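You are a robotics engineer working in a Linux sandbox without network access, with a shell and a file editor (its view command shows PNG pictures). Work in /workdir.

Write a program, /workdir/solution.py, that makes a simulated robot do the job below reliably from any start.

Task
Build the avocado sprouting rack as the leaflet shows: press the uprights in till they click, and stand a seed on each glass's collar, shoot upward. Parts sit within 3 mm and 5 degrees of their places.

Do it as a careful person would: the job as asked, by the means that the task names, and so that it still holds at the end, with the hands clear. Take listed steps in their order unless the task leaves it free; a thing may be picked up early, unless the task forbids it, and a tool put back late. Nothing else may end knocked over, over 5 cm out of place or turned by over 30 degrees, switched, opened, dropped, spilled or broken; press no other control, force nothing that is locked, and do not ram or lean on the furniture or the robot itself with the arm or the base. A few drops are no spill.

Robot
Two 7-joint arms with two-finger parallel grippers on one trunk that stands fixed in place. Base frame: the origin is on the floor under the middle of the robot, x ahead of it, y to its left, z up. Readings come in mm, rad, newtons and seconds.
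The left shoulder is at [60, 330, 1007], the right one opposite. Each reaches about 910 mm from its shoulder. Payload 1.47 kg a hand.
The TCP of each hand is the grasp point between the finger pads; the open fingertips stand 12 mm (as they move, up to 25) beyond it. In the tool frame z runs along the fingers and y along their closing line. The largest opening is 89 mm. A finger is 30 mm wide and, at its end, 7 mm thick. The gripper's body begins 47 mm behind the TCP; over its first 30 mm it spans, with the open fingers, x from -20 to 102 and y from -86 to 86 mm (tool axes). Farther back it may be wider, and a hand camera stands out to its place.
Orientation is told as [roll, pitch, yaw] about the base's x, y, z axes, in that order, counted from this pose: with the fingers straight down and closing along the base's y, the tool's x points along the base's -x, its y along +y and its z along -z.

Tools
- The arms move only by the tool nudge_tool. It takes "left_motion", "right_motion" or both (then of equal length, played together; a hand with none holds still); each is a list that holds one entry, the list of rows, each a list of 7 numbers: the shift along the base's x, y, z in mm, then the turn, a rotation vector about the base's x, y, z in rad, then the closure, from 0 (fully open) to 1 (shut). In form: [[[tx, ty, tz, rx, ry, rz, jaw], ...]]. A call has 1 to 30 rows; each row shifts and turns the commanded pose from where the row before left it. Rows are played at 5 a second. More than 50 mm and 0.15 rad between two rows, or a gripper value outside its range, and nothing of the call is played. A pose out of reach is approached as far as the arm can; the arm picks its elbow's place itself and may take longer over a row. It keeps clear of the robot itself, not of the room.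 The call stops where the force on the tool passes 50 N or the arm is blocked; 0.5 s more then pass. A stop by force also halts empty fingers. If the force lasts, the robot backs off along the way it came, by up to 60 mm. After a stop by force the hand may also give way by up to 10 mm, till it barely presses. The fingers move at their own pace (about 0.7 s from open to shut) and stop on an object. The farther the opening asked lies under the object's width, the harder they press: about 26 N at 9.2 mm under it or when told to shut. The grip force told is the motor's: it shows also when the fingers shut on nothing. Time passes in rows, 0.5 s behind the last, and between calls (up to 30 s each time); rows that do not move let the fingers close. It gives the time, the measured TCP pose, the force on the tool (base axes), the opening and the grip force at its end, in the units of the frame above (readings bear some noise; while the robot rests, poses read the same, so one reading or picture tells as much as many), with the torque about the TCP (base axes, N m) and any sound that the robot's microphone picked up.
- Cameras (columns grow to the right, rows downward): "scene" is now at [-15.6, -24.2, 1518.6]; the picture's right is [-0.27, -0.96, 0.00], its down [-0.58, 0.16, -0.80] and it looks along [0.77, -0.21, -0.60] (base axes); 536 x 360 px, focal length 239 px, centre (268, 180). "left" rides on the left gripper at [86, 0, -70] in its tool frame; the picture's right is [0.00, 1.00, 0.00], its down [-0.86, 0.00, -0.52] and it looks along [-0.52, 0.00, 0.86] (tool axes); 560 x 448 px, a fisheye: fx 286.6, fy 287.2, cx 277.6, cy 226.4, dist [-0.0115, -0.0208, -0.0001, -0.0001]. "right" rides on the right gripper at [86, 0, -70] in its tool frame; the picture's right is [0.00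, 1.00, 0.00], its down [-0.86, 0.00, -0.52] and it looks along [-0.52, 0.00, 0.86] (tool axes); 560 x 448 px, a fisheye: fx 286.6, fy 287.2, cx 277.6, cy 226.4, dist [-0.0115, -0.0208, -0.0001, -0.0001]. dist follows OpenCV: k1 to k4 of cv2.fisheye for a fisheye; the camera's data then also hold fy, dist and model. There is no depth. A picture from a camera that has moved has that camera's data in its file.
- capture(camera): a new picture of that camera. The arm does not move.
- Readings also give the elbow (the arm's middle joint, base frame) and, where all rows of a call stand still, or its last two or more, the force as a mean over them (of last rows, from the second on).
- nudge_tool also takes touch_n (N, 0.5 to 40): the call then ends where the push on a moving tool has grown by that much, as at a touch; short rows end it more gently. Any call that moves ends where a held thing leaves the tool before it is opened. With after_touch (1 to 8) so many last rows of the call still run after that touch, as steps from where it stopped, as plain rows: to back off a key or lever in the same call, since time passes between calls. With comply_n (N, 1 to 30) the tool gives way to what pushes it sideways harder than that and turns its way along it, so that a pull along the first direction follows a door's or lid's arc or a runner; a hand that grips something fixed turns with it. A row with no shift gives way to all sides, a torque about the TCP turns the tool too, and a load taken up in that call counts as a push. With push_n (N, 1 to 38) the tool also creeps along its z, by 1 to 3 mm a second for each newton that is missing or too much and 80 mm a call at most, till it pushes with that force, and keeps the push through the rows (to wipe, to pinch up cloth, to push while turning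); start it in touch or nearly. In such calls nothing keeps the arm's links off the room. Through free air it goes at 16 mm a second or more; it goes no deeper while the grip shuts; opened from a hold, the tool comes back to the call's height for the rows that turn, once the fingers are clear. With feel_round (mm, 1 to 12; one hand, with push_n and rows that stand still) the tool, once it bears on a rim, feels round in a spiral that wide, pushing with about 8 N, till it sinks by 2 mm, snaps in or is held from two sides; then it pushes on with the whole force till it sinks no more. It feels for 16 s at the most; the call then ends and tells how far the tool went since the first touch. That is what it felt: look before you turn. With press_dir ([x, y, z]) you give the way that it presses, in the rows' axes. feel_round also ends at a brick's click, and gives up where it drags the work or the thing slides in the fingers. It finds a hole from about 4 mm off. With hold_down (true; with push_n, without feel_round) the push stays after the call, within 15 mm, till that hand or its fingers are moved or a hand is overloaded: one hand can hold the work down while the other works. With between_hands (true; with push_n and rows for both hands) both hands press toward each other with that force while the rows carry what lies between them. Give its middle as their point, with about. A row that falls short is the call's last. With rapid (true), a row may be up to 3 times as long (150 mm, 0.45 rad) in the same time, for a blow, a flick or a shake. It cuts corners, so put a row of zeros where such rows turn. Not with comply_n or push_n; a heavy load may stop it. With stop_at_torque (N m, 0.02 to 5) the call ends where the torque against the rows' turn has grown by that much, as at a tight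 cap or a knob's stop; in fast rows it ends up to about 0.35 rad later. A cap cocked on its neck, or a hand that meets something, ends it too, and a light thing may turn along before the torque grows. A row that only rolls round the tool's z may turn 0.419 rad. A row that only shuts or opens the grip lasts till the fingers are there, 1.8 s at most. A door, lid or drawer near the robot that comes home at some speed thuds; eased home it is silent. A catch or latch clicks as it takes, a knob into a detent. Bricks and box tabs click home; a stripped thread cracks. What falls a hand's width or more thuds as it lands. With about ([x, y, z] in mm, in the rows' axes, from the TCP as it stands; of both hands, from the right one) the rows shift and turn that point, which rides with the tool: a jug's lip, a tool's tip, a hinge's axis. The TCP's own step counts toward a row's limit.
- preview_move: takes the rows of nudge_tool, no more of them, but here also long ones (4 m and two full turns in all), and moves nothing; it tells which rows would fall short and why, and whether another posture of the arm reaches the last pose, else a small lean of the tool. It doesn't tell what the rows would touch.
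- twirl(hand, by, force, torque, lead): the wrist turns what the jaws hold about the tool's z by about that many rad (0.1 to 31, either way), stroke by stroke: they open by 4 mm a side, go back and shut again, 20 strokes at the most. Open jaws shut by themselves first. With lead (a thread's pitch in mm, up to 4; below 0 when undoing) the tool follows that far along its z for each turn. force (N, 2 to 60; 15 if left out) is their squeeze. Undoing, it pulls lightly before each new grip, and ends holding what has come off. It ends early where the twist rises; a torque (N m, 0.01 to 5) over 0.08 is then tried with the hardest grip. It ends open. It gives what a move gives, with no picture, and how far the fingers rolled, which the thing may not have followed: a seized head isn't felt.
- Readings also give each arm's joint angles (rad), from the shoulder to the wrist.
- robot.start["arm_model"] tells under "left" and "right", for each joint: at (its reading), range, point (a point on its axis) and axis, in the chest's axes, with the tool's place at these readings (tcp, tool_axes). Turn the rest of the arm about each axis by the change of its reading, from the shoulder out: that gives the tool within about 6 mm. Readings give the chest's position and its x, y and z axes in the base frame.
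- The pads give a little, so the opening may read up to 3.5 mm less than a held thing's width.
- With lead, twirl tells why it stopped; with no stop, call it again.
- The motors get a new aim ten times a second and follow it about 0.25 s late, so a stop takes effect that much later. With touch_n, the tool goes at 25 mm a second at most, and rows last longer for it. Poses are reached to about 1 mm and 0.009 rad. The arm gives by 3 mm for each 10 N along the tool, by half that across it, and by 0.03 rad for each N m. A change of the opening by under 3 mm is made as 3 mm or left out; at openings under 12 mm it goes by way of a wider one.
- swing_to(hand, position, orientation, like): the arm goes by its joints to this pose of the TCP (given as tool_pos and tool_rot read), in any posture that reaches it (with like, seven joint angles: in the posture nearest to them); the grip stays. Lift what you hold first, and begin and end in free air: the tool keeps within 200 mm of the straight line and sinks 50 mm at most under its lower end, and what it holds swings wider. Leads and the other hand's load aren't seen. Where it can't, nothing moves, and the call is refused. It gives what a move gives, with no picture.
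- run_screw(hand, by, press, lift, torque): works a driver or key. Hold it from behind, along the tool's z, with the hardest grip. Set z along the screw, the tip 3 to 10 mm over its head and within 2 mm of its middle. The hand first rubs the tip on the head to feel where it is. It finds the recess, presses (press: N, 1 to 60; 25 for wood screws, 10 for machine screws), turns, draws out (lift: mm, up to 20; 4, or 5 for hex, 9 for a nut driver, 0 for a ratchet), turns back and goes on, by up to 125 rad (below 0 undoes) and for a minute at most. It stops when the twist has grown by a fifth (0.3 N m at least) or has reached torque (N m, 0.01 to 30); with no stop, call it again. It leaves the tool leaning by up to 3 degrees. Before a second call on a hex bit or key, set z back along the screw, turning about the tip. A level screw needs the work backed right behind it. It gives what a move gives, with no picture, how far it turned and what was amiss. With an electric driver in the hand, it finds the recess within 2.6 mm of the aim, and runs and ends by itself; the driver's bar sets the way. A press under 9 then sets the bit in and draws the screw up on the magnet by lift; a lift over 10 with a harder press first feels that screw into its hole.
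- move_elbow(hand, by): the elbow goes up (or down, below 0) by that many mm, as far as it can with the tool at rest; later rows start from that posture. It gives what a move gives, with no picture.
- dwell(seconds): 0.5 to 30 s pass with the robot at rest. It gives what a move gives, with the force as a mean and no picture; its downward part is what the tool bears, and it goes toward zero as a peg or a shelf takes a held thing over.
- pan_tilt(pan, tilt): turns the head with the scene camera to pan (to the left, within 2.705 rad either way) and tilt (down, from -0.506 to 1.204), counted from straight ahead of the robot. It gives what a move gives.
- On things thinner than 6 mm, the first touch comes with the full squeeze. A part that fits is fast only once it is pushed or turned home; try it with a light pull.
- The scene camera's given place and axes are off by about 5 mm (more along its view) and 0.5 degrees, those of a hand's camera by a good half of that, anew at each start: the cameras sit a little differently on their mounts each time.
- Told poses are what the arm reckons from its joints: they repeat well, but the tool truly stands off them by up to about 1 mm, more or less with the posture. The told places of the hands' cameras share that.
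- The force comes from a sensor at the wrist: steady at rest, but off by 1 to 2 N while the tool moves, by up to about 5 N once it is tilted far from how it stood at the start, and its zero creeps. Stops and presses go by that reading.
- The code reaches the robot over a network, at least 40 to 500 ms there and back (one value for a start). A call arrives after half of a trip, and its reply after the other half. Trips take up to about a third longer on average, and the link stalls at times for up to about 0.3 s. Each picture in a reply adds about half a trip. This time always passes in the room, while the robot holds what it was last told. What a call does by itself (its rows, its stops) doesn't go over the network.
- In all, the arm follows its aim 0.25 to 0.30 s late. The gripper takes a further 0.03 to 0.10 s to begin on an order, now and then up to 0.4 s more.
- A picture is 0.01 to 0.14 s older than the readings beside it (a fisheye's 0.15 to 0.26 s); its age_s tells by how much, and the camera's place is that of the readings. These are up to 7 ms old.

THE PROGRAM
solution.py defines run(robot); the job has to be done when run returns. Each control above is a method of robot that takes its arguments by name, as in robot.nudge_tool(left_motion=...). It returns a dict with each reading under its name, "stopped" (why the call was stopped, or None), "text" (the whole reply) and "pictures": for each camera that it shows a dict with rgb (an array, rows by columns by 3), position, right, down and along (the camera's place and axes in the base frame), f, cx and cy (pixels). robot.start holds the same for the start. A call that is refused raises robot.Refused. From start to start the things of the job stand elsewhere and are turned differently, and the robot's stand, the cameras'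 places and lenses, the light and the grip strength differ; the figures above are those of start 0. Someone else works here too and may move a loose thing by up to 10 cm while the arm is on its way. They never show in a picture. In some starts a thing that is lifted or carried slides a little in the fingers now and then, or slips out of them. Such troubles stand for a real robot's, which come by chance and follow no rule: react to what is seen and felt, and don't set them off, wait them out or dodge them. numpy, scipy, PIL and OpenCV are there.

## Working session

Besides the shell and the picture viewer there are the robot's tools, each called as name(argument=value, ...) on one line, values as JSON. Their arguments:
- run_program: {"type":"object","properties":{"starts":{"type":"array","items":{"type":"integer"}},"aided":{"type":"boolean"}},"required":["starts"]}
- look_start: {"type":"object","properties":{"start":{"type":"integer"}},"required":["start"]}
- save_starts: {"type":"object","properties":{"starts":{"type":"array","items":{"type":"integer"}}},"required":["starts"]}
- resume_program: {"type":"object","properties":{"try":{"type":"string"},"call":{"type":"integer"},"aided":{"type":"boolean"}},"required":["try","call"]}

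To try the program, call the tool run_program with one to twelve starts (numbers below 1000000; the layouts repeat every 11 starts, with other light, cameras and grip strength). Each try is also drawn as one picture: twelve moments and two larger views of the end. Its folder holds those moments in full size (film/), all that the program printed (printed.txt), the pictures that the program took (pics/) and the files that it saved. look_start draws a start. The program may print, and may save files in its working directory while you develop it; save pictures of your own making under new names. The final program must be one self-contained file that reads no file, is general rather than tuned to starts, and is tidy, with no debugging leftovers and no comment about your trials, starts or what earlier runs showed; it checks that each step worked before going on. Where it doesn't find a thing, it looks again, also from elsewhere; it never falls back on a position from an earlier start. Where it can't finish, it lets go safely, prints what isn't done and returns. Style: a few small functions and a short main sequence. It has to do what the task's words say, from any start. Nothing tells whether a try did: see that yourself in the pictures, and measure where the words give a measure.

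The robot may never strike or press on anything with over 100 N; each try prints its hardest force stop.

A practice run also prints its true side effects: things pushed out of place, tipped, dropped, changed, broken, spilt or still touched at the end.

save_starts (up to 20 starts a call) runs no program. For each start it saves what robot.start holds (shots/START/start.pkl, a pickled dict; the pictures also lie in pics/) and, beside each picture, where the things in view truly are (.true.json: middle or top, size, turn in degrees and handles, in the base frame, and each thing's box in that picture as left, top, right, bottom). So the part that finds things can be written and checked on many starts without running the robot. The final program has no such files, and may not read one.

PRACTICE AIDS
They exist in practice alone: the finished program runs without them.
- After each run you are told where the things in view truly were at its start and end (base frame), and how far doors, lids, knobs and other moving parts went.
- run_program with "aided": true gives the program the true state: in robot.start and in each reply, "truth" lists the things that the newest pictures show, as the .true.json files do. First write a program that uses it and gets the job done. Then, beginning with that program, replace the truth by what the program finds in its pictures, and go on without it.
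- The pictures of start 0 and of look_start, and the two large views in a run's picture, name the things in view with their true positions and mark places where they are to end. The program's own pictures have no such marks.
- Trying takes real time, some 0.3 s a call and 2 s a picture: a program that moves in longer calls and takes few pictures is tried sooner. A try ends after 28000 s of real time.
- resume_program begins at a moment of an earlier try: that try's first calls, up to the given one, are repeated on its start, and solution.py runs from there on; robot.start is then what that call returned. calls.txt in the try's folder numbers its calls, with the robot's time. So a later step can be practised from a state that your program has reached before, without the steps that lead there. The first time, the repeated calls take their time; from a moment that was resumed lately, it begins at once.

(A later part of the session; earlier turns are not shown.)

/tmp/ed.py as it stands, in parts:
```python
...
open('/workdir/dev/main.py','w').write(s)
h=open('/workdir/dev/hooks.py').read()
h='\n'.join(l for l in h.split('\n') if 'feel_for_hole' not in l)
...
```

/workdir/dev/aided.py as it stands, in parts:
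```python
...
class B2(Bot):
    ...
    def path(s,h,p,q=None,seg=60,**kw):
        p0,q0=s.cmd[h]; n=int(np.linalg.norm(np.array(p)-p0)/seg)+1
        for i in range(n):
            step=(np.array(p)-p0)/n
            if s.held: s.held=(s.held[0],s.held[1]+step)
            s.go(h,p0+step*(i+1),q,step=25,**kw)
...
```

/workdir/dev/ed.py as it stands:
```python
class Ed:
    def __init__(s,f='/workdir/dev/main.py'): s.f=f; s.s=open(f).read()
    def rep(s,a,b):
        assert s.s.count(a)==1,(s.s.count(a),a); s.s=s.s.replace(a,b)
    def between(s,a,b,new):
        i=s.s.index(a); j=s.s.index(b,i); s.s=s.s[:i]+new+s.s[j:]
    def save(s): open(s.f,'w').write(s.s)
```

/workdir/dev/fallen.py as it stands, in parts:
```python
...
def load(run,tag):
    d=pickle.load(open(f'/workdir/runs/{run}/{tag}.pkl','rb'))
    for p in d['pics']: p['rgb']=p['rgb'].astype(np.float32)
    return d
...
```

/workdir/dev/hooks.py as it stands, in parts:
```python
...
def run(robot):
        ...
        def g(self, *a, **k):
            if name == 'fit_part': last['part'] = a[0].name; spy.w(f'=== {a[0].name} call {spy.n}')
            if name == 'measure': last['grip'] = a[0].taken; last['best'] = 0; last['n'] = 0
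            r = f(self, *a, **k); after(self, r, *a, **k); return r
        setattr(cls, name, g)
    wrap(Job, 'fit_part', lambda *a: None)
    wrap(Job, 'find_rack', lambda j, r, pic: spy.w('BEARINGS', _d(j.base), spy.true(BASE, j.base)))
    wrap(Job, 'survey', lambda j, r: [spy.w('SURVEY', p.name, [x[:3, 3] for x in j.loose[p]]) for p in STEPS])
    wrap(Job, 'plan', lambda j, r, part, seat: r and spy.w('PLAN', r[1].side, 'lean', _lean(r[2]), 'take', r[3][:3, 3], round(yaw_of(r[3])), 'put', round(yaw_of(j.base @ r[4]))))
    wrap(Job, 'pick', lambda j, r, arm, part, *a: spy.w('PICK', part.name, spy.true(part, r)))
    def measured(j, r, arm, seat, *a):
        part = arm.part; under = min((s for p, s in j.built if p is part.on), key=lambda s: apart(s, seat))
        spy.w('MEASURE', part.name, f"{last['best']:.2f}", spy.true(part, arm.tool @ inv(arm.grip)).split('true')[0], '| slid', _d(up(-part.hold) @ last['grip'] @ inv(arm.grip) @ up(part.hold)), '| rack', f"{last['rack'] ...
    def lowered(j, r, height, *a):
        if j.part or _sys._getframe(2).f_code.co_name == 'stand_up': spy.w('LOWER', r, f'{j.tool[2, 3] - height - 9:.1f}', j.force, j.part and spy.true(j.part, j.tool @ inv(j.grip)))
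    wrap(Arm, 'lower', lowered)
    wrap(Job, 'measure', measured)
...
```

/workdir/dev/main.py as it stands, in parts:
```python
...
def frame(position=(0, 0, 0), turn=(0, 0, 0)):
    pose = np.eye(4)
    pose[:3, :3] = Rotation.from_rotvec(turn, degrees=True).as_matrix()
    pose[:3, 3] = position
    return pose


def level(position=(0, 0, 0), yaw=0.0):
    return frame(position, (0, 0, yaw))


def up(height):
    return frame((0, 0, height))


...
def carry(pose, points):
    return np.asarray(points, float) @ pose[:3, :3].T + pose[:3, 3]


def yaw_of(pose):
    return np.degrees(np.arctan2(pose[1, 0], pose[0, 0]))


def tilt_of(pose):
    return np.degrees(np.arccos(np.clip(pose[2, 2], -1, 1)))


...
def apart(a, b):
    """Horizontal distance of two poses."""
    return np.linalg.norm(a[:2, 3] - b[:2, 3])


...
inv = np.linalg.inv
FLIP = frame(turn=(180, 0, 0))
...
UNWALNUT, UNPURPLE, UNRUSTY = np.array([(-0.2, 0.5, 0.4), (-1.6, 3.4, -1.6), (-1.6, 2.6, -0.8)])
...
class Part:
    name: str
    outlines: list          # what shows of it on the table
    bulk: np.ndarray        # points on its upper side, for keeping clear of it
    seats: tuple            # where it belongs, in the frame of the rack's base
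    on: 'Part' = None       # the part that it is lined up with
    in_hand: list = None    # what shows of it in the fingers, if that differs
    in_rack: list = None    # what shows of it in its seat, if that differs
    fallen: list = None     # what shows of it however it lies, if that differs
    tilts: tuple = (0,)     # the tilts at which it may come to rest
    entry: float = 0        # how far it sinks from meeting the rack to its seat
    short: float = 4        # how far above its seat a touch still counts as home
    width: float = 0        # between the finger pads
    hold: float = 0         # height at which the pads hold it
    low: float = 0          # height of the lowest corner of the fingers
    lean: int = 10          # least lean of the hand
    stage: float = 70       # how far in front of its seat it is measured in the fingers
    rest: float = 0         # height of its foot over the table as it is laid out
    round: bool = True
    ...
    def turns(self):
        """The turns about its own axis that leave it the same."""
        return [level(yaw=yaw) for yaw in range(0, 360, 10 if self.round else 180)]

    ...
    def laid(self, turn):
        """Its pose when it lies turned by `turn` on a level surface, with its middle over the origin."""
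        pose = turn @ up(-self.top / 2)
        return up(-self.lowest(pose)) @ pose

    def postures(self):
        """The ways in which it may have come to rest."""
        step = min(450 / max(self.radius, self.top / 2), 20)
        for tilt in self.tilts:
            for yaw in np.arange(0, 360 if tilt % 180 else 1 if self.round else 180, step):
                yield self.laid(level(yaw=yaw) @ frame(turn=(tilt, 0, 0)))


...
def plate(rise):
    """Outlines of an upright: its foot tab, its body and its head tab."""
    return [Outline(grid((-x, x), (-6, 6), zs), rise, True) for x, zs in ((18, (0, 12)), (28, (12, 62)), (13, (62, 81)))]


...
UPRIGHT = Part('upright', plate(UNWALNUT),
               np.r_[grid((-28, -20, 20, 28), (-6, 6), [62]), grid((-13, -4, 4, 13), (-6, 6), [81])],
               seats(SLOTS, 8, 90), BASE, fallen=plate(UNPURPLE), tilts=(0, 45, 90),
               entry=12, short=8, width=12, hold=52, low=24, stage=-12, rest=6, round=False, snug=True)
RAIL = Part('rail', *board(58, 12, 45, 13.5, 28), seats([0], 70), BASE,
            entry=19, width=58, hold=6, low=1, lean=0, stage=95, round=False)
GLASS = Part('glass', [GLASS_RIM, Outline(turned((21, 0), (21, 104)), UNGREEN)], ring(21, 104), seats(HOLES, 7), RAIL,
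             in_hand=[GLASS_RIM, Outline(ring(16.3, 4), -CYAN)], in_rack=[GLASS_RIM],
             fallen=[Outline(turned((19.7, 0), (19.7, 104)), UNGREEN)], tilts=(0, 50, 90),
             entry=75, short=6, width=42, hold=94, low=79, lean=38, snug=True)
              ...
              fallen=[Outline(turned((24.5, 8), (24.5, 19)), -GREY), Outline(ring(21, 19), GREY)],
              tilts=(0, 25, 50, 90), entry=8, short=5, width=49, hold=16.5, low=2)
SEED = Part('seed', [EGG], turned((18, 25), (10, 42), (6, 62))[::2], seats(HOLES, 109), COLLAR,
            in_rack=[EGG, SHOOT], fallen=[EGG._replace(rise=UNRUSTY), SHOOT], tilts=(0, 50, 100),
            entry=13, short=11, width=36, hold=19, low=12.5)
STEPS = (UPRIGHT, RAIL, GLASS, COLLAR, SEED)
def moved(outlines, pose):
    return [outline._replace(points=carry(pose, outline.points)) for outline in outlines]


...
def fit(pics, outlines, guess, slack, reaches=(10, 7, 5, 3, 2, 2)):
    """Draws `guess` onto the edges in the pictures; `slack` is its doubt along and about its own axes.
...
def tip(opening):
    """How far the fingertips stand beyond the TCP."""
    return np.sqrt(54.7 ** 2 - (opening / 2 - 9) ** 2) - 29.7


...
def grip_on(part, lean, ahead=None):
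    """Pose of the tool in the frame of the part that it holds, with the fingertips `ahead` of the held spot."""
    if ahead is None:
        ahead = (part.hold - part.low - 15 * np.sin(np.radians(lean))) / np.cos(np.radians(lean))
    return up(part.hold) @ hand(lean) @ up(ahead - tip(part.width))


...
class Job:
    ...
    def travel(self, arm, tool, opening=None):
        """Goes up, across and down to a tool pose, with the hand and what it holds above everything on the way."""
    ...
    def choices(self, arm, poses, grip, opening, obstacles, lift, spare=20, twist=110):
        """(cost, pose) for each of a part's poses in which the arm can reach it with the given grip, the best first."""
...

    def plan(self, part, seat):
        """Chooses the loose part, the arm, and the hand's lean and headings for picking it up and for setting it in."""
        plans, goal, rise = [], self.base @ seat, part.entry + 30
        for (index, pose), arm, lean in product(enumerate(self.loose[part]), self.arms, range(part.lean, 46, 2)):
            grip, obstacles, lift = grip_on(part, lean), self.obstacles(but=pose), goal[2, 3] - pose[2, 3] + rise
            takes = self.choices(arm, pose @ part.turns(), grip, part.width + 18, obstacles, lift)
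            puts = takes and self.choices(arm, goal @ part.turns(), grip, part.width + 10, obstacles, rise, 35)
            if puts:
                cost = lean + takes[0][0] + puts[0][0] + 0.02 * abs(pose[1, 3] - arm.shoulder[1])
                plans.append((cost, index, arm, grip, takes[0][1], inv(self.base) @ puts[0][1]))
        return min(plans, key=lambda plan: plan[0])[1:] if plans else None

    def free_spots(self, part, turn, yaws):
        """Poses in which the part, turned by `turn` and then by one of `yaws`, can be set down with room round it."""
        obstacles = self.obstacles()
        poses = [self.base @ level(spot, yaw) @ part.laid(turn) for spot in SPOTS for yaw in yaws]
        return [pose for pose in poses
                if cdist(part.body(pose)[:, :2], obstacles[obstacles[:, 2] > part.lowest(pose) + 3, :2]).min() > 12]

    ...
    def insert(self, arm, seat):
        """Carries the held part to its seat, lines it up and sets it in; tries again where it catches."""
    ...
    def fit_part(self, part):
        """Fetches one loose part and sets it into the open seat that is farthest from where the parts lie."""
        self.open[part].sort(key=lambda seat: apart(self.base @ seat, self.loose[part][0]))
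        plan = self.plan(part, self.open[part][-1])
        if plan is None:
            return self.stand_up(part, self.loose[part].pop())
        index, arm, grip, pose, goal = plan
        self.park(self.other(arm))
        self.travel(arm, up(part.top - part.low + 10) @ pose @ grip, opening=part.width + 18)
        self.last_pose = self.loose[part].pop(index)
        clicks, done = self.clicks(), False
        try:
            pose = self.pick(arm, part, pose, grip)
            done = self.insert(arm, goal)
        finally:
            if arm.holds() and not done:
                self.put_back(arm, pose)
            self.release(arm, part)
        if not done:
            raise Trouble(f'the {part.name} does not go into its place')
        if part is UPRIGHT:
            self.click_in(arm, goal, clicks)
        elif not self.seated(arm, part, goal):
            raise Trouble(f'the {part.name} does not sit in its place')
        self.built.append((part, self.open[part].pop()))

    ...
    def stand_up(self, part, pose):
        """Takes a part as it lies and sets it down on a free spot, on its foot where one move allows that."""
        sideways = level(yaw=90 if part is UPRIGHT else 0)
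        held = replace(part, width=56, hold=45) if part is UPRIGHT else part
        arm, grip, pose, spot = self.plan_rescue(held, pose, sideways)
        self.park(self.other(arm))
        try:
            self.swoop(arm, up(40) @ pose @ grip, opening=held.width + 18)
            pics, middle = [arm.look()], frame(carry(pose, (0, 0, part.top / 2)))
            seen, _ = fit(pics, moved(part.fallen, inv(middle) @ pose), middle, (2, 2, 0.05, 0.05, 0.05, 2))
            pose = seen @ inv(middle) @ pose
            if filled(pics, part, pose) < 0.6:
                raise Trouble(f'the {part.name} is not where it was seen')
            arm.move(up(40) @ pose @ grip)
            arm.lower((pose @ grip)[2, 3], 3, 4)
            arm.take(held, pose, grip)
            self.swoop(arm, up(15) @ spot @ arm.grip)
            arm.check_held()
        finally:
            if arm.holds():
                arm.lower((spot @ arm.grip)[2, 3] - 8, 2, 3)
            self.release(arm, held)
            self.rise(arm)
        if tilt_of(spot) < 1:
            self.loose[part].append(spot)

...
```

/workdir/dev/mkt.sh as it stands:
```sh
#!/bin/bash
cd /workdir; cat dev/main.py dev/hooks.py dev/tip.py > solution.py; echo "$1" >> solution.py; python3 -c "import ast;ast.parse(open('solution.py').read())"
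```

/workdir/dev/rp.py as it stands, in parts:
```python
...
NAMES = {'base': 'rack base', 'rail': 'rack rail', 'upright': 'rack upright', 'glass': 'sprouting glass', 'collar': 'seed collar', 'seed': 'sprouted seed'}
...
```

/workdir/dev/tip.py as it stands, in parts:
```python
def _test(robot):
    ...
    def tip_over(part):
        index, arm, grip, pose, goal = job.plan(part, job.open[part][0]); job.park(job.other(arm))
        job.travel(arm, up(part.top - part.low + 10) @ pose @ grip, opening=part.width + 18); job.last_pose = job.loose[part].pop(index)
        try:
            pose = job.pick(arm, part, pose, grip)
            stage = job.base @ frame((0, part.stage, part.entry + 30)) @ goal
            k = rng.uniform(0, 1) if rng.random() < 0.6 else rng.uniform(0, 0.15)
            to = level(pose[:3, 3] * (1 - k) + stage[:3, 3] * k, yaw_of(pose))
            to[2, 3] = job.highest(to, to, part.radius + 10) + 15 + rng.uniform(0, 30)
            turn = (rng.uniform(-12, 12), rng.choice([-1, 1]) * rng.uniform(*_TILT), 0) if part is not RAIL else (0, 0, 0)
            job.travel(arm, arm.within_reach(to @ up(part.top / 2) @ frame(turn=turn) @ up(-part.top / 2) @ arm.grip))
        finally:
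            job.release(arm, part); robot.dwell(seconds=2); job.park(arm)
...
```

```bash
cd /workdir; for r in 035_start41 035_start42 035_start43 035_start44; do echo "## $r"; grep -vE "^  \.|^    fit" runs/$r/log.txt | awk '/#### TIP/{p=1} p' | grep -E "TIP|MATCHES|SOUGHT|RESCUE|PRINT|STANDING|SEATED|REFUSED" | cut -c1-170; done
```

```text
## 035_start41
#### TIP glass 90
MATCHES 0.61[774. 271. 808.]t1 0.41[773. 259. 812.]t17 0.21[763. 261. 813.]t20
SOUGHT glass call 111 cpu 80 err [ 0.8 -1.6  2.5] tilt 0.9/0 true [773.0, 273.0, 806.0] yaw -90.0
STANDING True
SEATED True glass 1.00 [-0.1  0.4 -0.3] [-0.2 -0.2 -0. ] err [-0.4 -0.8 -0.5] tilt 0.0/0 true [700.0, -134.0, 813.0] yaw -130.0
#### TIP glass 127
MATCHES 0.51[695. 181. 808.]t1 0.28[705. 186. 813.]t14 0.12[558.  59. 874.]t133
SOUGHT glass call 145 cpu 149 err [ 1.4 -1.   2.5] tilt 1.1/0 true [694.0, 182.0, 806.0] yaw -92.0
STANDING True
SEATED True glass 1.00 [0.6 0.3 0.1] [ 0. -0.  0.] err [-1.  -0.2 -0.5] tilt 0.0/0 true [700.0, -65.0, 813.0] yaw -82.0
#### TIP glass 161
MATCHES 0.76[772. 256. 809.]t1 0.53[774. 237. 815.]t24 0.10[778. 220. 870.]t60
SOUGHT glass call 179 cpu 208 err [ 1.3 -0.2  3.5] tilt 1.5/0 true [771.0, 256.0, 806.0] yaw -90.0
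STANDING True
SEATED True glass 1.00 [0.4 0.3 0.2] [-0.   0.1 -0. ] err [-0.5 -0.4 -0.5] tilt 0.0/0 true [699.0, 5.0, 813.0] yaw -50.0
## 035_start42
#### TIP glass 90
MATCHES 0.03[676. 188. 871.]t51 0.01[810. 135. 832.]t25 0.00[746. 180. 872.]t46
MATCHES 0.10[703.  52. 800.]t36 0.04[638.  16. 770.]t90 0.04[637.  32. 770.]t89
MATCHES 0.00[744. 173. 870.]t133 0.00[737. 204. 866.]t38
MATCHES 0.03[ 803. -373.  770.]t88 0.01[ 765. -344.  855.]t33
MATCHES 0.13[694. 218. 864.]t29 0.09[718. -28. 814.]t23 0.04[734. 131. 908.]t88
MATCHES 0.09[ 693. -106.  876.]t29 0.03[ 714. -344.  863.]t51 0.03[ 740. -275.  825.]t52
MATCHES 0.98[655. 302. 770.]t96 0.98[655. 302. 770.]t97 0.97[655. 301. 770.]t97
SOUGHT glass call 159 cpu 463 err [-0.5 -0.5 -2. ] tilt 96.0/97 true [655.0, 302.0, 772.0] yaw -178.0
STANDING False
RESCUE left L 75 take lean -21 askew 109 put [595.9  28.2 753.6] tilt 0 askew 1 cpu 465
SEATED True glass 1.00 [-1.1  0.9 -0.9] [-0.  -0.1  0. ] err [ 0.4 -1.3 -0.4] tilt 0.0/0 true [714.0, -182.0, 813.0] yaw -115.0
#### TIP glass 200
MATCHES 0.66[760. 162. 808.]t1 0.15[739. 169. 892.]t31 0.14[736. 155. 888.]t36
SOUGHT glass call 218 cpu 533 err [-0.9  0.3  2.5] tilt 0.9/0 true [761.0, 162.0, 806.0] yaw -91.0
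STANDING True
SEATED True glass 1.00 [ 0.6  0.4 -0.8] [-0.  -0.1 -0. ] err [-0.7  0.6 -0.4] tilt 0.0/0 true [712.0, -114.0, 813.0] yaw -118.0
#### TIP glass 234
MATCHES 0.92[602.  71. 783.]t102 0.92[602.  71. 783.]t102 0.92[602.  71. 783.]t102
SOUGHT glass call 252 cpu 594 err [-0.3 -0.5 -1.6] tilt 101.9/101 true [602.0, 71.0, 785.0] yaw -86.0
STANDING False
RESCUE right L -35 take lean 67 askew 36 put [ 604.7 -193.2  753.6] tilt 0 askew 41 cpu 597
SEATED True glass 1.00 [ 0.6 -0.   0.7] [-0. -0. -0.] err [-0.8 -0.5 -0.4] tilt 0.0/0 true [709.0, -42.0, 813.0] yaw -72.0
## 035_start43
#### TIP glass 89
MATCHES 0.90[584.  62. 775.]t91 0.88[584.  62. 775.]t90 0.87[584.  62. 775.]t90
SOUGHT glass call 110 cpu 79 err [0.4 1.3 0.1] tilt 90.8/90 true [584.0, 61.0, 775.0] yaw -85.0
STANDING False
RESCUE left L 80 take lean -11 askew 146 put [587.   47.9 753.1] tilt 0 askew 1 cpu 85
SEATED True glass 1.00 [1.3 0.2 0.4] [-0.1  0.   0. ] err [-1.6  0.9 -0.9] tilt 0.0/0 true [710.0, -161.0, 813.0] yaw -114.0
#### TIP glass 149
MATCHES 0.63[767. 184. 809.]t179 0.61[769. 185. 809.]t1 0.05[646. 170. 765.]t91
SOUGHT glass call 167 cpu 152 err [-0.9  0.7  2.8] tilt 178.8/0 true [768.0, 183.0, 806.0] yaw -88.0
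STANDING False
PRINT U: a fallen glass is out of reach
## 035_start44
#### TIP glass 109
MATCHES 0.57[682. 249. 809.]t1 0.25[684. 235. 813.]t19 0.10[707. 129. 794.]t125
SOUGHT glass call 130 cpu 85 err [ 1.2 -1.   3.5] tilt 0.8/0 true [681.0, 250.0, 806.0] yaw -92.0
STANDING True
SEATED True glass 1.00 [ 0.1 -0.  -0.3] [ 0.1 -0.1  0. ] err [ 0.5 -0.9  0.4] tilt 0.0/0 true [702.0, -169.0, 813.0] yaw -122.0
#### TIP glass 148
MATCHES 0.94[656. 169. 784.]t79 0.93[656. 169. 784.]t79 0.20[646. 200. 791.]t81
SOUGHT glass call 166 cpu 153 err [ 2.2 -0.6  0. ] tilt 78.9/79 true [654.0, 170.0, 784.0] yaw -36.0
STANDING False
RESCUE left L -10 take lean 69 askew 62 put [591.3  44.5 754.4] tilt 0 askew 1 cpu 157
SEATED True glass 1.00 [-1.2  0.8 -1.7] [ 0.  -0.1 -0. ] err [ 0.6 -2.1  0.4] tilt 0.0/0 true [701.0, -98.0, 813.0] yaw -120.0
#### TIP glass 207
MATCHES 0.58[677. 161. 810.]t1 0.29[667. 172. 815.]t20 0.10[561. 208. 901.]t92
SOUGHT glass call 225 cpu 215 err [ 0.5 -1.7  3.7] tilt 0.7/0 true [677.0, 163.0, 806.0] yaw -92.0
STANDING True
SEATED True glass 1.00 [-0.7  1.  -0.6] [ 0.  0. -0.] err [ 0.6 -2.   0.4] tilt 0.0/0 true [701.0, -28.0, 813.0] yaw -102.0
```

```bash
cd /workdir; python3 - <<'E'
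import sys; sys.path.insert(0,'dev')
from ed import Ed
e=Ed()
e.rep('''        either_way = [fit(pics, part.fallen, pose @ turn @ inv(middle), slack / 5) for turn in (up(0), FLIP)]
        pose, share = max(either_way, key=lambda f: f[1] + 0.04 * f[0][2, 2] - 0.0007 * apart(f[0], lost_at))
''','''        either_way = [fit(pics, outlines, pose @ turn, slack / 5) for turn in (up(0), FLIP)]
        pose, share = max(((pose @ inv(middle), share) for pose, share in either_way),
                          key=lambda f: f[1] + 0.04 * f[0][2, 2] - 0.0007 * apart(f[0], lost_at))
''')
e.save()
E
cat > dev/reseek.py <<'E'
import sys; sys.path.insert(0,'/workdir/dev')
from rp import *
P={p.name:p for p in STEPS}
for f in sys.argv[1:]:
    d=pickle.load(open(f,'rb')); part=P[d['part']]; pose=d['pose']; base=d['base']
    pics=[{**p,'rgb':p['rgb'].astype(np.float32)} for p in d['pics']]
    middle=up(part.top/2); outlines=moved(part.fallen,inv(middle)); slack=np.array([10,10,10,15,15,0.01 if part.round else 15])
    c=carry(pose,(0,0,part.top/2)); t=min([t for t in d['truth'] if t['name']==NAMES[part.name]],key=lambda t:np.linalg.norm(t['centre']-c))
    print(f,part.name,'true tilt',t['tilt'],[(round(tilt_of(p)),round(s,2)) for p,s in (fit(pics,outlines,pose@middle@turn,slack/5) for turn in (up(0),FLIP))])
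E
python3 dev/reseek.py runs/035*/seek*.pkl runs/03[34]*/seek*.pkl; bash dev/mkt.sh "_SEED=0; _TILT=(10,30); _TIPS=dict(upright=1,rail=1,collar=2,seed=3); _BUILD=('upright','rail','glass','collar','seed')"
```

```text
runs/035_start41/seek111.pkl glass true tilt 0 [(1, np.float64(0.6)), (179, np.float64(0.6))]
runs/035_start41/seek145.pkl glass true tilt 0 [(1, np.float64(0.57)), (179, np.float64(0.57))]
runs/035_start41/seek179.pkl glass true tilt 0 [(1, np.float64(0.65)), (179, np.float64(0.65))]
runs/035_start42/seek159.pkl glass true tilt 97 [(96, np.float64(0.98)), (84, np.float64(0.98))]
runs/035_start42/seek218.pkl glass true tilt 0 [(1, np.float64(0.66)), (179, np.float64(0.66))]
runs/035_start42/seek252.pkl glass true tilt 101 [(102, np.float64(0.87)), (78, np.float64(0.87))]
runs/035_start43/seek110.pkl glass true tilt 90 [(91, np.float64(0.89)), (89, np.float64(0.89))]
runs/035_start43/seek167.pkl glass true tilt 0 [(179, np.float64(0.61)), (1, np.float64(0.61))]
runs/035_start44/seek130.pkl glass true tilt 0 [(1, np.float64(0.57)), (179, np.float64(0.57))]
runs/035_start44/seek166.pkl glass true tilt 79 [(79, np.float64(0.86)), (101, np.float64(0.86))]
runs/035_start44/seek225.pkl glass true tilt 0 [(1, np.float64(0.57)), (179, np.float64(0.57))]
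runs/033_start26/seek41.pkl upright true tilt 90 [(91, np.float64(0.62)), (89, np.float64(0.36))]
runs/034_start29/seek230.pkl seed true tilt 0 [(0, np.float64(0.99)), (178, np.float64(0.76))]
runs/034_start29/seek275.pkl seed true tilt 0 [(0, np.float64(0.99)), (178, np.float64(0.77))]
runs/034_start30/seek87.pkl rail true tilt 0 [(1, np.float64(0.98)), (179, np.float64(0.98))]
runs/034_start34/seek116.pkl glass true tilt 0 [(1, np.float64(0.61)), (179, np.float64(0.61))]
runs/034_start40/seek137.pkl glass true tilt 0 [(1, np.float64(0.67)), (179, np.float64(0.67))]
runs/034_start40/seek264.pkl seed true tilt 106 [(106, np.float64(0.91)), (73, np.float64(0.65))]
runs/034_start40/seek296.pkl seed true tilt 95 [(96, np.float64(0.91)), (86, np.float64(0.63))]
```

run_program(starts=[45,46,47,48], aided=true)

```text
start 45: the program ran to its end; ended at 1153 s after 487 calls; force stops 0; side effects: none; picture: runs/036_start45/film.png
truly, at the start (base frame, mm): rack base middle [705.0, -77.0, 764.0], turned -87.0 degrees; sprouting glass middle [687.0, 163.0, 806.0], turned -87.0 degrees; sprouting glass middle [683.0, 242.0, 806.0], turned -87.0 degrees; sprouting glass middle [767.0, 167.0, 806.0], turned -87.0 degrees; sprouting glass middle [763.0, 247.0, 806.0], turned -87.0 degrees; rack rail middle [595.0, -83.0, 760.0], turned -87.0 degrees; seed collar middle [608.0, -317.0, 763.0], turned -87.0 degrees; sprouted seed middle [763.0, -309.0, 785.0], turned -87.0 degrees; seed collar middle [612.0, -402.0, 763.0], turned -87.0 degrees; sprouted seed middle [767.0, -379.0, 785.0], turned -37.0 degrees; seed collar middle [690.0, -313.0, 763.0], turned -87.0 degrees; sprouted seed middle [831.0, -305.0, 785.0], turned 13.0 degrees; seed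 collar middle [694.0, -398.0, 763.0], turned -87.0 degrees; sprouted seed middle [835.0, -375.0, 785.0], turned 63.0 degrees; rack upright middle [586.0, 229.0, 800.0], turned -87.0 degrees; rack upright middle [590.0, 165.0, 800.0], turned -87.0 degrees
truly, at the end (base frame, mm): rack base middle [704.0, -77.0, 764.0], turned -87.0 degrees; sprouting glass middle [699.0, 28.0, 813.0], turned -124.0 degrees; sprouting glass middle [710.0, -182.0, 813.0], turned -114.0 degrees; sprouting glass middle [703.0, -42.0, 813.0], turned -114.0 degrees; sprouting glass middle [706.0, -112.0, 813.0], turned -114.0 degrees; rack rail middle [704.0, -77.0, 830.0], turned -87.0 degrees; seed collar middle [710.0, -183.0, 867.0], turned -35.0 degrees; sprouted seed middle [703.0, -43.0, 894.0], turned -152.0 degrees; seed collar middle [700.0, 28.0, 867.0], turned -44.0 degrees; sprouted seed middle [699.0, 28.0, 894.0], turned 120.0 degrees; seed collar middle [707.0, -112.0, 867.0], turned -74.0 degrees; sprouted seed middle [707.0, -112.0, 894.0], turned -115.0 degrees; seed collar middle [704.0, -43.0, 867.0], turned -33.0 degrees; sprouted seed middle [710.0, -183.0, 894.0], turned 66.0 degrees; rack upright middle [697.0, 73.0, 803.0], turned -88.0 degrees; rack upright middle [712.0, -226.0, 803.0], turned 93.0 degrees
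[221] tip: the collar is not where it was seen

start 46: the program ran to its end; ended at 448 s after 98 calls; force stops 0; side effects: none; picture: runs/036_start46/film.png
truly, at the start (base frame, mm): rack base middle [695.0, -7.0, 764.0], turned -90.0 degrees; sprouting glass middle [691.0, 233.0, 806.0], turned -90.0 degrees; sprouting glass middle [691.0, 313.0, 806.0], turned -90.0 degrees; sprouting glass middle [771.0, 233.0, 806.0], turned -90.0 degrees; sprouting glass middle [771.0, 313.0, 806.0], turned -90.0 degrees; rack rail middle [585.0, -6.0, 760.0], turned -90.0 degrees; seed collar middle [585.0, -241.0, 763.0], turned -90.0 degrees; sprouted seed middle [741.0, -242.0, 785.0], turned -90.0 degrees; seed collar middle [584.0, -326.0, 763.0], turned -90.0 degrees; sprouted seed middle [741.0, -312.0, 785.0], turned -40.0 degrees; seed collar middle [667.0, -242.0, 763.0], turned -90.0 degrees; sprouted seed middle [809.0, -242.0, 785.0], turned 10.0 degrees; seed collar middle [666.0, -327.0, 763.0], turned -90.0 degrees; sprouted seed middle [809.0, -312.0, 785.0], turned 60.0 degrees; rack upright middle [594.0, 306.0, 800.0], turned -90.0 degrees; rack upright middle [594.0, 242.0, 800.0], turned -90.0 degrees
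truly, at the end (base frame, mm): rack base middle [695.0, -7.0, 764.0], turned -90.0 degrees; sprouting glass middle [691.0, 233.0, 806.0], turned -90.0 degrees; sprouting glass middle [691.0, 313.0, 806.0], turned -90.0 degrees; sprouting glass middle [771.0, 233.0, 806.0], turned -90.0 degrees; sprouting glass middle [771.0, 313.0, 806.0], turned -90.0 degrees; rack rail middle [585.0, -6.0, 760.0], turned -90.0 degrees; seed collar middle [585.0, -241.0, 763.0], turned -90.0 degrees; sprouted seed middle [741.0, -242.0, 785.0], turned -90.0 degrees; seed collar middle [584.0, -326.0, 763.0], turned -90.0 degrees; sprouted seed middle [741.0, -312.0, 785.0], turned -40.0 degrees; seed collar middle [667.0, -242.0, 763.0], turned -90.0 degrees; sprouted seed middle [809.0, -242.0, 785.0], turned 10.0 degrees; seed collar middle [666.0, -327.0, 763.0], turned -90.0 degrees; sprouted seed middle [809.0, -312.0, 785.0], turned 60.0 degrees; rack upright middle [689.0, 274.0, 782.0], turned -89.0 degrees; rack upright middle [594.0, 242.0, 800.0], turned -90.0 degrees
[98] U: a fallen upright is out of reach

start 47: the program ran to its end; ended at 826 s after 257 calls; force stops 0; side effects: none; picture: runs/036_start47/film.png
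truly, at the start (base frame, mm): rack base middle [703.0, -35.0, 764.0], turned -88.0 degrees; sprouting glass middle [688.0, 204.0, 806.0], turned -88.0 degrees; sprouting glass middle [684.0, 284.0, 806.0], turned -88.0 degrees; sprouting glass middle [768.0, 208.0, 806.0], turned -88.0 degrees; sprouting glass middle [764.0, 288.0, 806.0], turned -88.0 degrees; rack rail middle [593.0, -40.0, 760.0], turned -88.0 degrees; seed collar middle [603.0, -275.0, 763.0], turned -88.0 degrees; sprouted seed middle [759.0, -268.0, 785.0], turned -88.0 degrees; seed collar middle [607.0, -360.0, 763.0], turned -88.0 degrees; sprouted seed middle [762.0, -338.0, 785.0], turned -38.0 degrees; seed collar middle [685.0, -271.0, 763.0], turned -88.0 degrees; sprouted seed middle [827.0, -265.0, 785.0], turned 12.0 degrees; seed collar middle [689.0, -356.0, 763.0], turned -88.0 degrees; sprouted seed middle [830.0, -335.0, 785.0], turned 62.0 degrees; rack upright middle [588.0, 272.0, 800.0], turned -88.0 degrees; rack upright middle [590.0, 208.0, 800.0], turned -88.0 degrees
truly, at the end (base frame, mm): rack base middle [703.0, -35.0, 764.0], turned -87.0 degrees; sprouting glass middle [688.0, 204.0, 806.0], turned -88.0 degrees; sprouting glass middle [684.0, 284.0, 806.0], turned -88.0 degrees; sprouting glass middle [768.0, 208.0, 806.0], turned -88.0 degrees; sprouting glass middle [764.0, 288.0, 806.0], turned -88.0 degrees; rack rail middle [606.0, -40.0, 760.0], turned -87.0 degrees; seed collar middle [603.0, -275.0, 763.0], turned -88.0 degrees; sprouted seed middle [759.0, -268.0, 785.0], turned -88.0 degrees; seed collar middle [607.0, -360.0, 763.0], turned -88.0 degrees; sprouted seed middle [762.0, -338.0, 785.0], turned -38.0 degrees; seed collar middle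 [685.0, -271.0, 763.0], turned -88.0 degrees; sprouted seed middle [827.0, -265.0, 785.0], turned 12.0 degrees; seed collar middle [689.0, -356.0, 763.0], turned -88.0 degrees; sprouted seed middle [830.0, -335.0, 785.0], turned 62.0 degrees; rack upright middle [696.0, 115.0, 803.0], turned -87.0 degrees; rack upright middle [710.0, -185.0, 803.0], turned -87.0 degrees
[126] Trying again: the fingers met something on their way down to the rail.
[143] Trying again: the fingers met something on their way down to the rail.
[160] Trying again: the fingers met something on their way down to the rail.
[177] Trying again: the fingers met something on their way down to the rail.
[194] Trying again: the fingers met something on their way down to the rail.
[211] Trying again: the fingers met something on their way down to the rail.
[226] Trying again: the rail is not where it was seen.
[240] Trying again: the rail is not where it was seen.
[254] Trying again: the rail is not where it was seen.
Traceback (most recent call last):
  File "solution.py", line 1133, in run
    try: globals().get('_test', _run)(spy)
         ~~~~~~~~~~~~~~~~~~~~~~~~~~~~^^^^^
  File "solution.py", line 1169, in _test
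    if part.name in _BUILD: job.build(part)
                            ~~~~~~~~~^^^^^^
  File "solution.py", line 1021, in build
    raise Unfinished(f'one {part.name} could not be put in place')
<run_path>.Unfinished: one rail could not be put in place

start 48: the program ran to its end; ended at 416 s after 98 calls; force stops 0; side effects: none; picture: runs/036_start48/film.png
truly, at the start (base frame, mm): rack base middle [698.0, -78.0, 764.0], turned -90.0 degrees; sprouting glass middle [692.0, 162.0, 806.0], turned -90.0 degrees; sprouting glass middle [691.0, 242.0, 806.0], turned -90.0 degrees; sprouting glass middle [772.0, 162.0, 806.0], turned -90.0 degrees; sprouting glass middle [771.0, 242.0, 806.0], turned -90.0 degrees; rack rail middle [588.0, -79.0, 760.0], turned -90.0 degrees; seed collar middle [590.0, -314.0, 763.0], turned -90.0 degrees; sprouted seed middle [746.0, -313.0, 785.0], turned -90.0 degrees; seed collar middle [590.0, -399.0, 763.0], turned -90.0 degrees; sprouted seed middle [746.0, -383.0, 785.0], turned -40.0 degrees; seed collar middle [672.0, -313.0, 763.0], turned -90.0 degrees; sprouted seed middle [814.0, -312.0, 785.0], turned 10.0 degrees; seed collar middle [672.0, -398.0, 763.0], turned -90.0 degrees; sprouted seed middle [814.0, -382.0, 785.0], turned 60.0 degrees; rack upright middle [594.0, 233.0, 800.0], turned -90.0 degrees; rack upright middle [595.0, 169.0, 800.0], turned -90.0 degrees
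truly, at the end (base frame, mm): rack base middle [698.0, -78.0, 764.0], turned -90.0 degrees; sprouting glass middle [692.0, 162.0, 806.0], turned -90.0 degrees; sprouting glass middle [691.0, 242.0, 806.0], turned -90.0 degrees; sprouting glass middle [772.0, 162.0, 806.0], turned -90.0 degrees; sprouting glass middle [771.0, 242.0, 806.0], turned -90.0 degrees; rack rail middle [588.0, -79.0, 760.0], turned -90.0 degrees; seed collar middle [590.0, -314.0, 763.0], turned -90.0 degrees; sprouted seed middle [746.0, -313.0, 785.0], turned -90.0 degrees; seed collar middle [590.0, -399.0, 763.0], turned -90.0 degrees; sprouted seed middle [746.0, -383.0, 785.0], turned -40.0 degrees; seed collar middle [672.0, -313.0, 763.0], turned -90.0 degrees; sprouted seed middle [814.0, -312.0, 785.0], turned 10.0 degrees; seed collar middle [672.0, -398.0, 763.0], turned -90.0 degrees; sprouted seed middle [814.0, -382.0, 785.0], turned 60.0 degrees; rack upright middle [594.0, 233.0, 800.0], turned -90.0 degrees; rack upright middle [602.0, 108.0, 782.0], turned -90.0 degrees
[98] U: one upright cannot be found
```

```bash
cd /workdir; for r in 036_start45 036_start46 036_start47 036_start48; do echo "## $r"; grep -vE "^  \.|^    fit" runs/$r/log.txt | awk '/#### TIP/{p=1} p' | grep -E "TIP|MATCHES|SOUGHT|RESCUE|PRINT|STANDING|REFUSED|SEATED False|PLAN.*take \[60" | cut -c1-150 | head -42; done
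```

```text
## 036_start45
#### TIP upright 22
MATCHES 0.70[583.  16. 772.]t87 0.69[583.  16. 773.]t84 0.05[703. 134. 852.]t19
SOUGHT upright call 42 cpu 109 err [-0.4  1.2 -0.1] tilt 87.2/90 true [583.0, 15.0, 772.0] yaw 20.0
STANDING False
RESCUE left L 75 take lean -12 askew 149 put [ 708.  -145.8  772.2] tilt 0 askew 21 cpu 110
#### TIP rail 116
MATCHES 0.77[599. -81. 759.]t1 0.50[596. -11. 759.]t1 0.49[ 601. -151.  759.]t2
SOUGHT rail call 137 cpu 193 err [-0.4  0.8 -1. ] tilt 0.7/0 true [599.0, -82.0, 760.0] yaw -87.0
STANDING True
#### TIP collar 211
PRINT tip: the collar is not where it was seen
MATCHES 0.88[ 581. -245.  764.]t5 0.23[ 661. -182.  877.]t95 0.23[ 670. -224.  776.]t71
SOUGHT collar call 227 cpu 253 err [0.2 0.2 0.5] tilt 4.8/0 true [581.0, -245.0, 763.0] yaw -88.0
STANDING True
#### TIP collar 242
MATCHES 0.97[ 633. -188.  763.]t5 0.18[ 667. -105.  773.]t90 0.16[ 673. -218.  778.]t90
SOUGHT collar call 266 cpu 324 err [-0.2  0.8  0.3] tilt 4.9/0 true [633.0, -189.0, 763.0] yaw -89.0
STANDING True
#### TIP seed 307
MATCHES 0.90[ 719. -358.  770.]t106 0.64[ 720. -358.  774.]t52 0.59[ 721. -359.  775.]t45
SOUGHT seed call 325 cpu 392 err [1.6 1.2 0.7] tilt 106.0/106 true [717.0, -359.0, 769.0] yaw -120.0
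STANDING False
RESCUE right L -40 take lean 66 askew 1 put [587.6  25.3 752.2] tilt 0 askew 78 cpu 394
REFUSED swing_to it found no way there; nothing moved {'hand': 'right', 'position': [572.8173919114864, 34.97730979145462, 1012.2470265903564], 'orien
#### TIP seed 365
MATCHES 0.78[ 744. -289.  784.]t0 0.75[ 744. -289.  780.]t2 0.02[ 722. -218.  869.]t110
SOUGHT seed call 391 cpu 461 err [-0.6  0.6 -1.4] tilt 0.2/0 true [745.0, -290.0, 785.0] yaw -82.0
STANDING True
#### TIP seed 406
MATCHES 0.91[ 614. -229.  770.]t96 0.91[ 614. -229.  770.]t93 0.89[ 614. -229.  770.]t94
SOUGHT seed call 434 cpu 525 err [-0.3  2.5 -0.6] tilt 95.7/95 true [614.0, -231.0, 771.0] yaw 170.0
STANDING False
RESCUE right L 60 take lean -36 askew 113 put [589.1  25.2 752.2] tilt 0 askew 1 cpu 528
## 036_start46
#### TIP upright 22
MATCHES 0.36[676. 272. 791.]t2 0.07[767. 269. 837.]t6 0.07[767. 269. 837.]t6
MATCHES 0.07[ 532. -105.  875.]t14 0.03[560.  54. 876.]t22 0.02[ 534. -117.  869.]t22
MATCHES 0.25[679. 273. 792.]t2 0.08[717. 272. 813.]t1 0.03[780. 265. 789.]t1
MATCHES 0.07[ 793. -305.  785.]t3 0.04[ 519. -131.  866.]t59 0.03[ 716. -289.  867.]t8
MATCHES 0.40[702. 271. 798.]t8 0.39[702. 271. 798.]t8 0.28[720. 264. 806.]t17
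MATCHES 0.22[ 886. -171.  841.]t11 0.08[ 810. -224.  786.]t3 0.08[890. -69. 800.]t10
MATCHES 0.24[657. 272. 785.]t15 0.06[730. 290. 860.]t6 0.03[731. 257. 810.]t3
MATCHES 0.03[ 748. -474.  786.]t1 0.03[ 798. -304.  811.]t5 0.01[ 692. -478.  787.]t7
SOUGHT upright call 96 cpu 793 err [13.4 -3.3 16.3] tilt 7.6/90 true [689.0, 274.0, 782.0] yaw -89.0
STANDING False
PRINT U: a fallen upright is out of reach
## 036_start47
#### TIP upright 22
MATCHES 0.52[630.  69. 803.]t7 0.06[727. 207. 787.]t3 0.06[727. 207. 787.]t3
SOUGHT upright call 42 cpu 111 err [-2.5 -0.5 -2.3] tilt 7.4/6 true [632.0, 70.0, 805.0] yaw -83.0
STANDING True
#### TIP rail 97
MATCHES 0.75[604. -39. 759.]t1 0.51[601.  31. 758.]t2 0.48[ 608. -109.  758.]t2
SOUGHT rail call 118 cpu 191 err [-1.6  1.1 -1.2] tilt 1.5/0 true [606.0, -40.0, 760.0] yaw -87.0
STANDING True
PLAN right lean 40 take [604.5 -38.9 753. ] 93 put 92
PRINT Trying again: the fingers met something on their way down to the rail.
MATCHES 0.74[604. -39. 759.]t2 0.51[601.  31. 759.]t2 0.47[ 608. -109.  759.]t2
SOUGHT rail call 135 cpu 262 err [-1.7  1.1 -0.9] tilt 1.7/0 true [606.0, -40.0, 760.0] yaw -87.0
STANDING True
PLAN right lean 40 take [604.4 -38.9 753. ] 93 put 92
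PRINT Trying again: the fingers met something on their way down to the rail.
MATCHES 0.76[604. -39. 759.]t2 0.52[601.  31. 758.]t2 0.49[ 608. -109.  758.]t1
SOUGHT rail call 152 cpu 337 err [-1.6  1.1 -1.5] tilt 1.6/0 true [606.0, -40.0, 760.0] yaw -87.0
STANDING True
PLAN right lean 22 take [604.5 -38.9 753. ] 93 put 92
PRINT Trying again: the fingers met something on their way down to the rail.
MATCHES 0.74[604. -39. 759.]t2 0.52[601.  31. 759.]t2 0.50[ 608. -109.  759.]t2
SOUGHT rail call 169 cpu 437 err [-1.7  1.4 -0.9] tilt 1.7/0 true [606.0, -40.0, 760.0] yaw -87.0
STANDING True
PLAN right lean 40 take [604.4 -38.6 753. ] 93 put 92
PRINT Trying again: the fingers met something on their way down to the rail.
MATCHES 0.75[604. -39. 759.]t2 0.52[601.  31. 759.]t3 0.48[ 608. -109.  758.]t2
SOUGHT rail call 186 cpu 539 err [-1.5  1.1 -1.1] tilt 2.0/0 true [606.0, -40.0, 760.0] yaw -87.0
STANDING True
PLAN right lean 40 take [604.6 -38.9 753. ] 93 put 92
PRINT Trying again: the fingers met something on their way down to the rail.
MATCHES 0.76[604. -39. 759.]t2 0.51[601.  31. 759.]t2 0.49[ 608. -109.  759.]t2
SOUGHT rail call 203 cpu 644 err [-1.6  1.1 -1. ] tilt 1.7/0 true [606.0, -40.0, 760.0] yaw -87.0
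STANDING True
PLAN right lean 40 take [604.5 -38.9 753. ] 93 put 92
PRINT Trying again: the fingers met something on their way down to the rail.
MATCHES 0.75[605. -39. 759.]t2 0.53[601.  31. 758.]t2 0.47[ 608. -109.  758.]t2
SOUGHT rail call 220 cpu 738 err [-5.  71.2 -1.5] tilt 2.4/0 true [606.0, -40.0, 760.0] yaw -87.0
STANDING True
PLAN right lean 30 take [601.1  31.2 753. ] 93 put 92
PRINT Trying again: the rail is not where it was seen.
MATCHES 0.74[603. -39. 759.]t1 0.56[600.  31. 759.]t2 0.51[ 607. -109.  759.]t1
SOUGHT rail call 234 cpu 826 err [-6.2 70.5 -0.9] tilt 2.0/0 true [606.0, -40.0, 760.0] yaw -87.0
## 036_start48
#### TIP upright 22
MATCHES 0.20[591. 106. 793.]t1 0.15[688.  34. 776.]t93 0.07[681. -50. 783.]t126
MATCHES 0.23[607.  95. 802.]t108 0.13[600.  85. 830.]t47 0.11[ 701. -193.  769.]t85
MATCHES 0.12[532.  58. 860.]t53 0.07[683.  51. 803.]t8 0.06[703.  98. 796.]t49
MATCHES 0.04[ 683. -483.  765.]t105 0.02[ 537. -451.  854.]t41 0.01[ 650. -427.  866.]t3
MATCHES 0.11[691. 191. 861.]t27 0.09[686. 205. 815.]t20 0.06[741. 195. 871.]t23
MATCHES 0.28[ 897. -235.  797.]t43 0.10[ 894. -115.  798.]t5 0.05[ 756. -297.  787.]t2
MATCHES 0.16[652. 190. 802.]t26 0.05[726. 178. 815.]t4 0.04[725. 222. 854.]t1
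MATCHES 0.10[ 756. -517.  768.]t95 0.05[ 749. -400.  786.]t6 0.04[ 605. -628.  819.]t23
PRINT U: one upright cannot be found
```

```bash
cd /workdir; cp dev/main.py dev/main_v6.py; python3 - <<'E'
import sys; sys.path.insert(0,'dev')
from ed import Ed
e=Ed()
e.rep('''    tilts: tuple = (0,)     # the tilts at which it may come to rest
''','''    tilts: tuple = ()       # the tilts about its x and y at which it may come to rest when it falls
''')
e.rep('''        for tilt in self.tilts:
            for yaw in np.arange(0, 360 if tilt % 180 else 1 if self.round else 180, step):
                yield self.laid(level(yaw=yaw) @ frame(turn=(tilt, 0, 0)))
''','''        for tilt in ((0, 0), *self.tilts):
            for yaw in np.arange(0, 360 if any(tilt) else 1 if self.round else 180, step):
                yield self.laid(level(yaw=yaw) @ frame(turn=(*tilt, 0)))
''')
e.rep("fallen=plate(UNPURPLE), tilts=(0, 45, 90),","fallen=plate(UNPURPLE), tilts=((45, 0), (90, 0), (0, 90)),")
e.rep("UNGREEN)], tilts=(0, 50, 90),","UNGREEN)], tilts=((50, 0), (90, 0)),")
e.rep("tilts=(0, 25, 50, 90), entry=8","tilts=((25, 0), (50, 0), (90, 0)), entry=8")
e.rep("SHOOT], tilts=(0, 50, 100),","SHOOT], tilts=((50, 0), (100, 0)),")
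e.rep("lean=0, stage=95, round=False","lean=0, stage=105, round=False")
e.rep('''        sideways = level(yaw=90 if part is UPRIGHT else 0)
        held = replace(part, width=56, hold=45) if part is UPRIGHT else part
''','''        held, sideways = part, up(0)
        if part is UPRIGHT and abs(pose[2, 1]) > abs(pose[2, 0]):
            held, sideways = replace(part, width=56, hold=45), level(yaw=90)
''')
e.between('''    def plan(self, part, seat):''','''    def free_spots''','''    def plan(self, part, seat):
        """Chooses the loose part, the arm, its opening, and the hand's lean and headings for taking and setting in."""
        plans, goal, rise = [], self.base @ seat, part.entry + 30
        for (index, pose), arm, lean in product(enumerate(self.loose[part]), self.arms, range(part.lean, 46, 2)):
            grip, obstacles, lift = grip_on(part, lean), self.obstacles(but=pose), goal[2, 3] - pose[2, 3] + rise
            for put_cost, put in self.choices(arm, goal @ part.turns(), grip, part.width + 10, obstacles, rise, 35)[:1]:
                for opening, extra in ((part.width + 18, 0), (part.width + 8, 28)):
                    for take_cost, take in self.choices(arm, pose @ part.turns(), grip, opening, obstacles, lift)[:1]:
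                        cost = lean + take_cost + put_cost + extra + 0.02 * abs(pose[1, 3] - arm.shoulder[1])
                        plans.append((cost, index, arm, grip, take, inv(self.base) @ put, opening))
        return min(plans, key=lambda plan: plan[0])[1:] if plans else None

''')
e.rep("index, arm, grip, pose, goal = plan","index, arm, grip, pose, goal, opening = plan")
e.rep("self.travel(arm, up(part.top - part.low + 10) @ pose @ grip, opening=part.width + 18)","self.travel(arm, up(part.top - part.low + 10) @ pose @ grip, opening=opening)")
e.save()
e=Ed('/workdir/dev/tip.py')
e.rep("index, arm, grip, pose, goal = job.plan","index, arm, grip, pose, goal, _ = job.plan")
e.save()
e=Ed('/workdir/dev/hooks.py')
e.rep("'put', round(yaw_of(j.base @ r[4]))))","'put', round(yaw_of(j.base @ r[4])), 'open', r[5] - part.width))")
e.save()
E
bash dev/mkt.sh "_SEED=0; _TILT=(10,30); _TIPS=dict(upright=1,rail=1); _BUILD=('upright','rail')"
```

```text
(no output)
```

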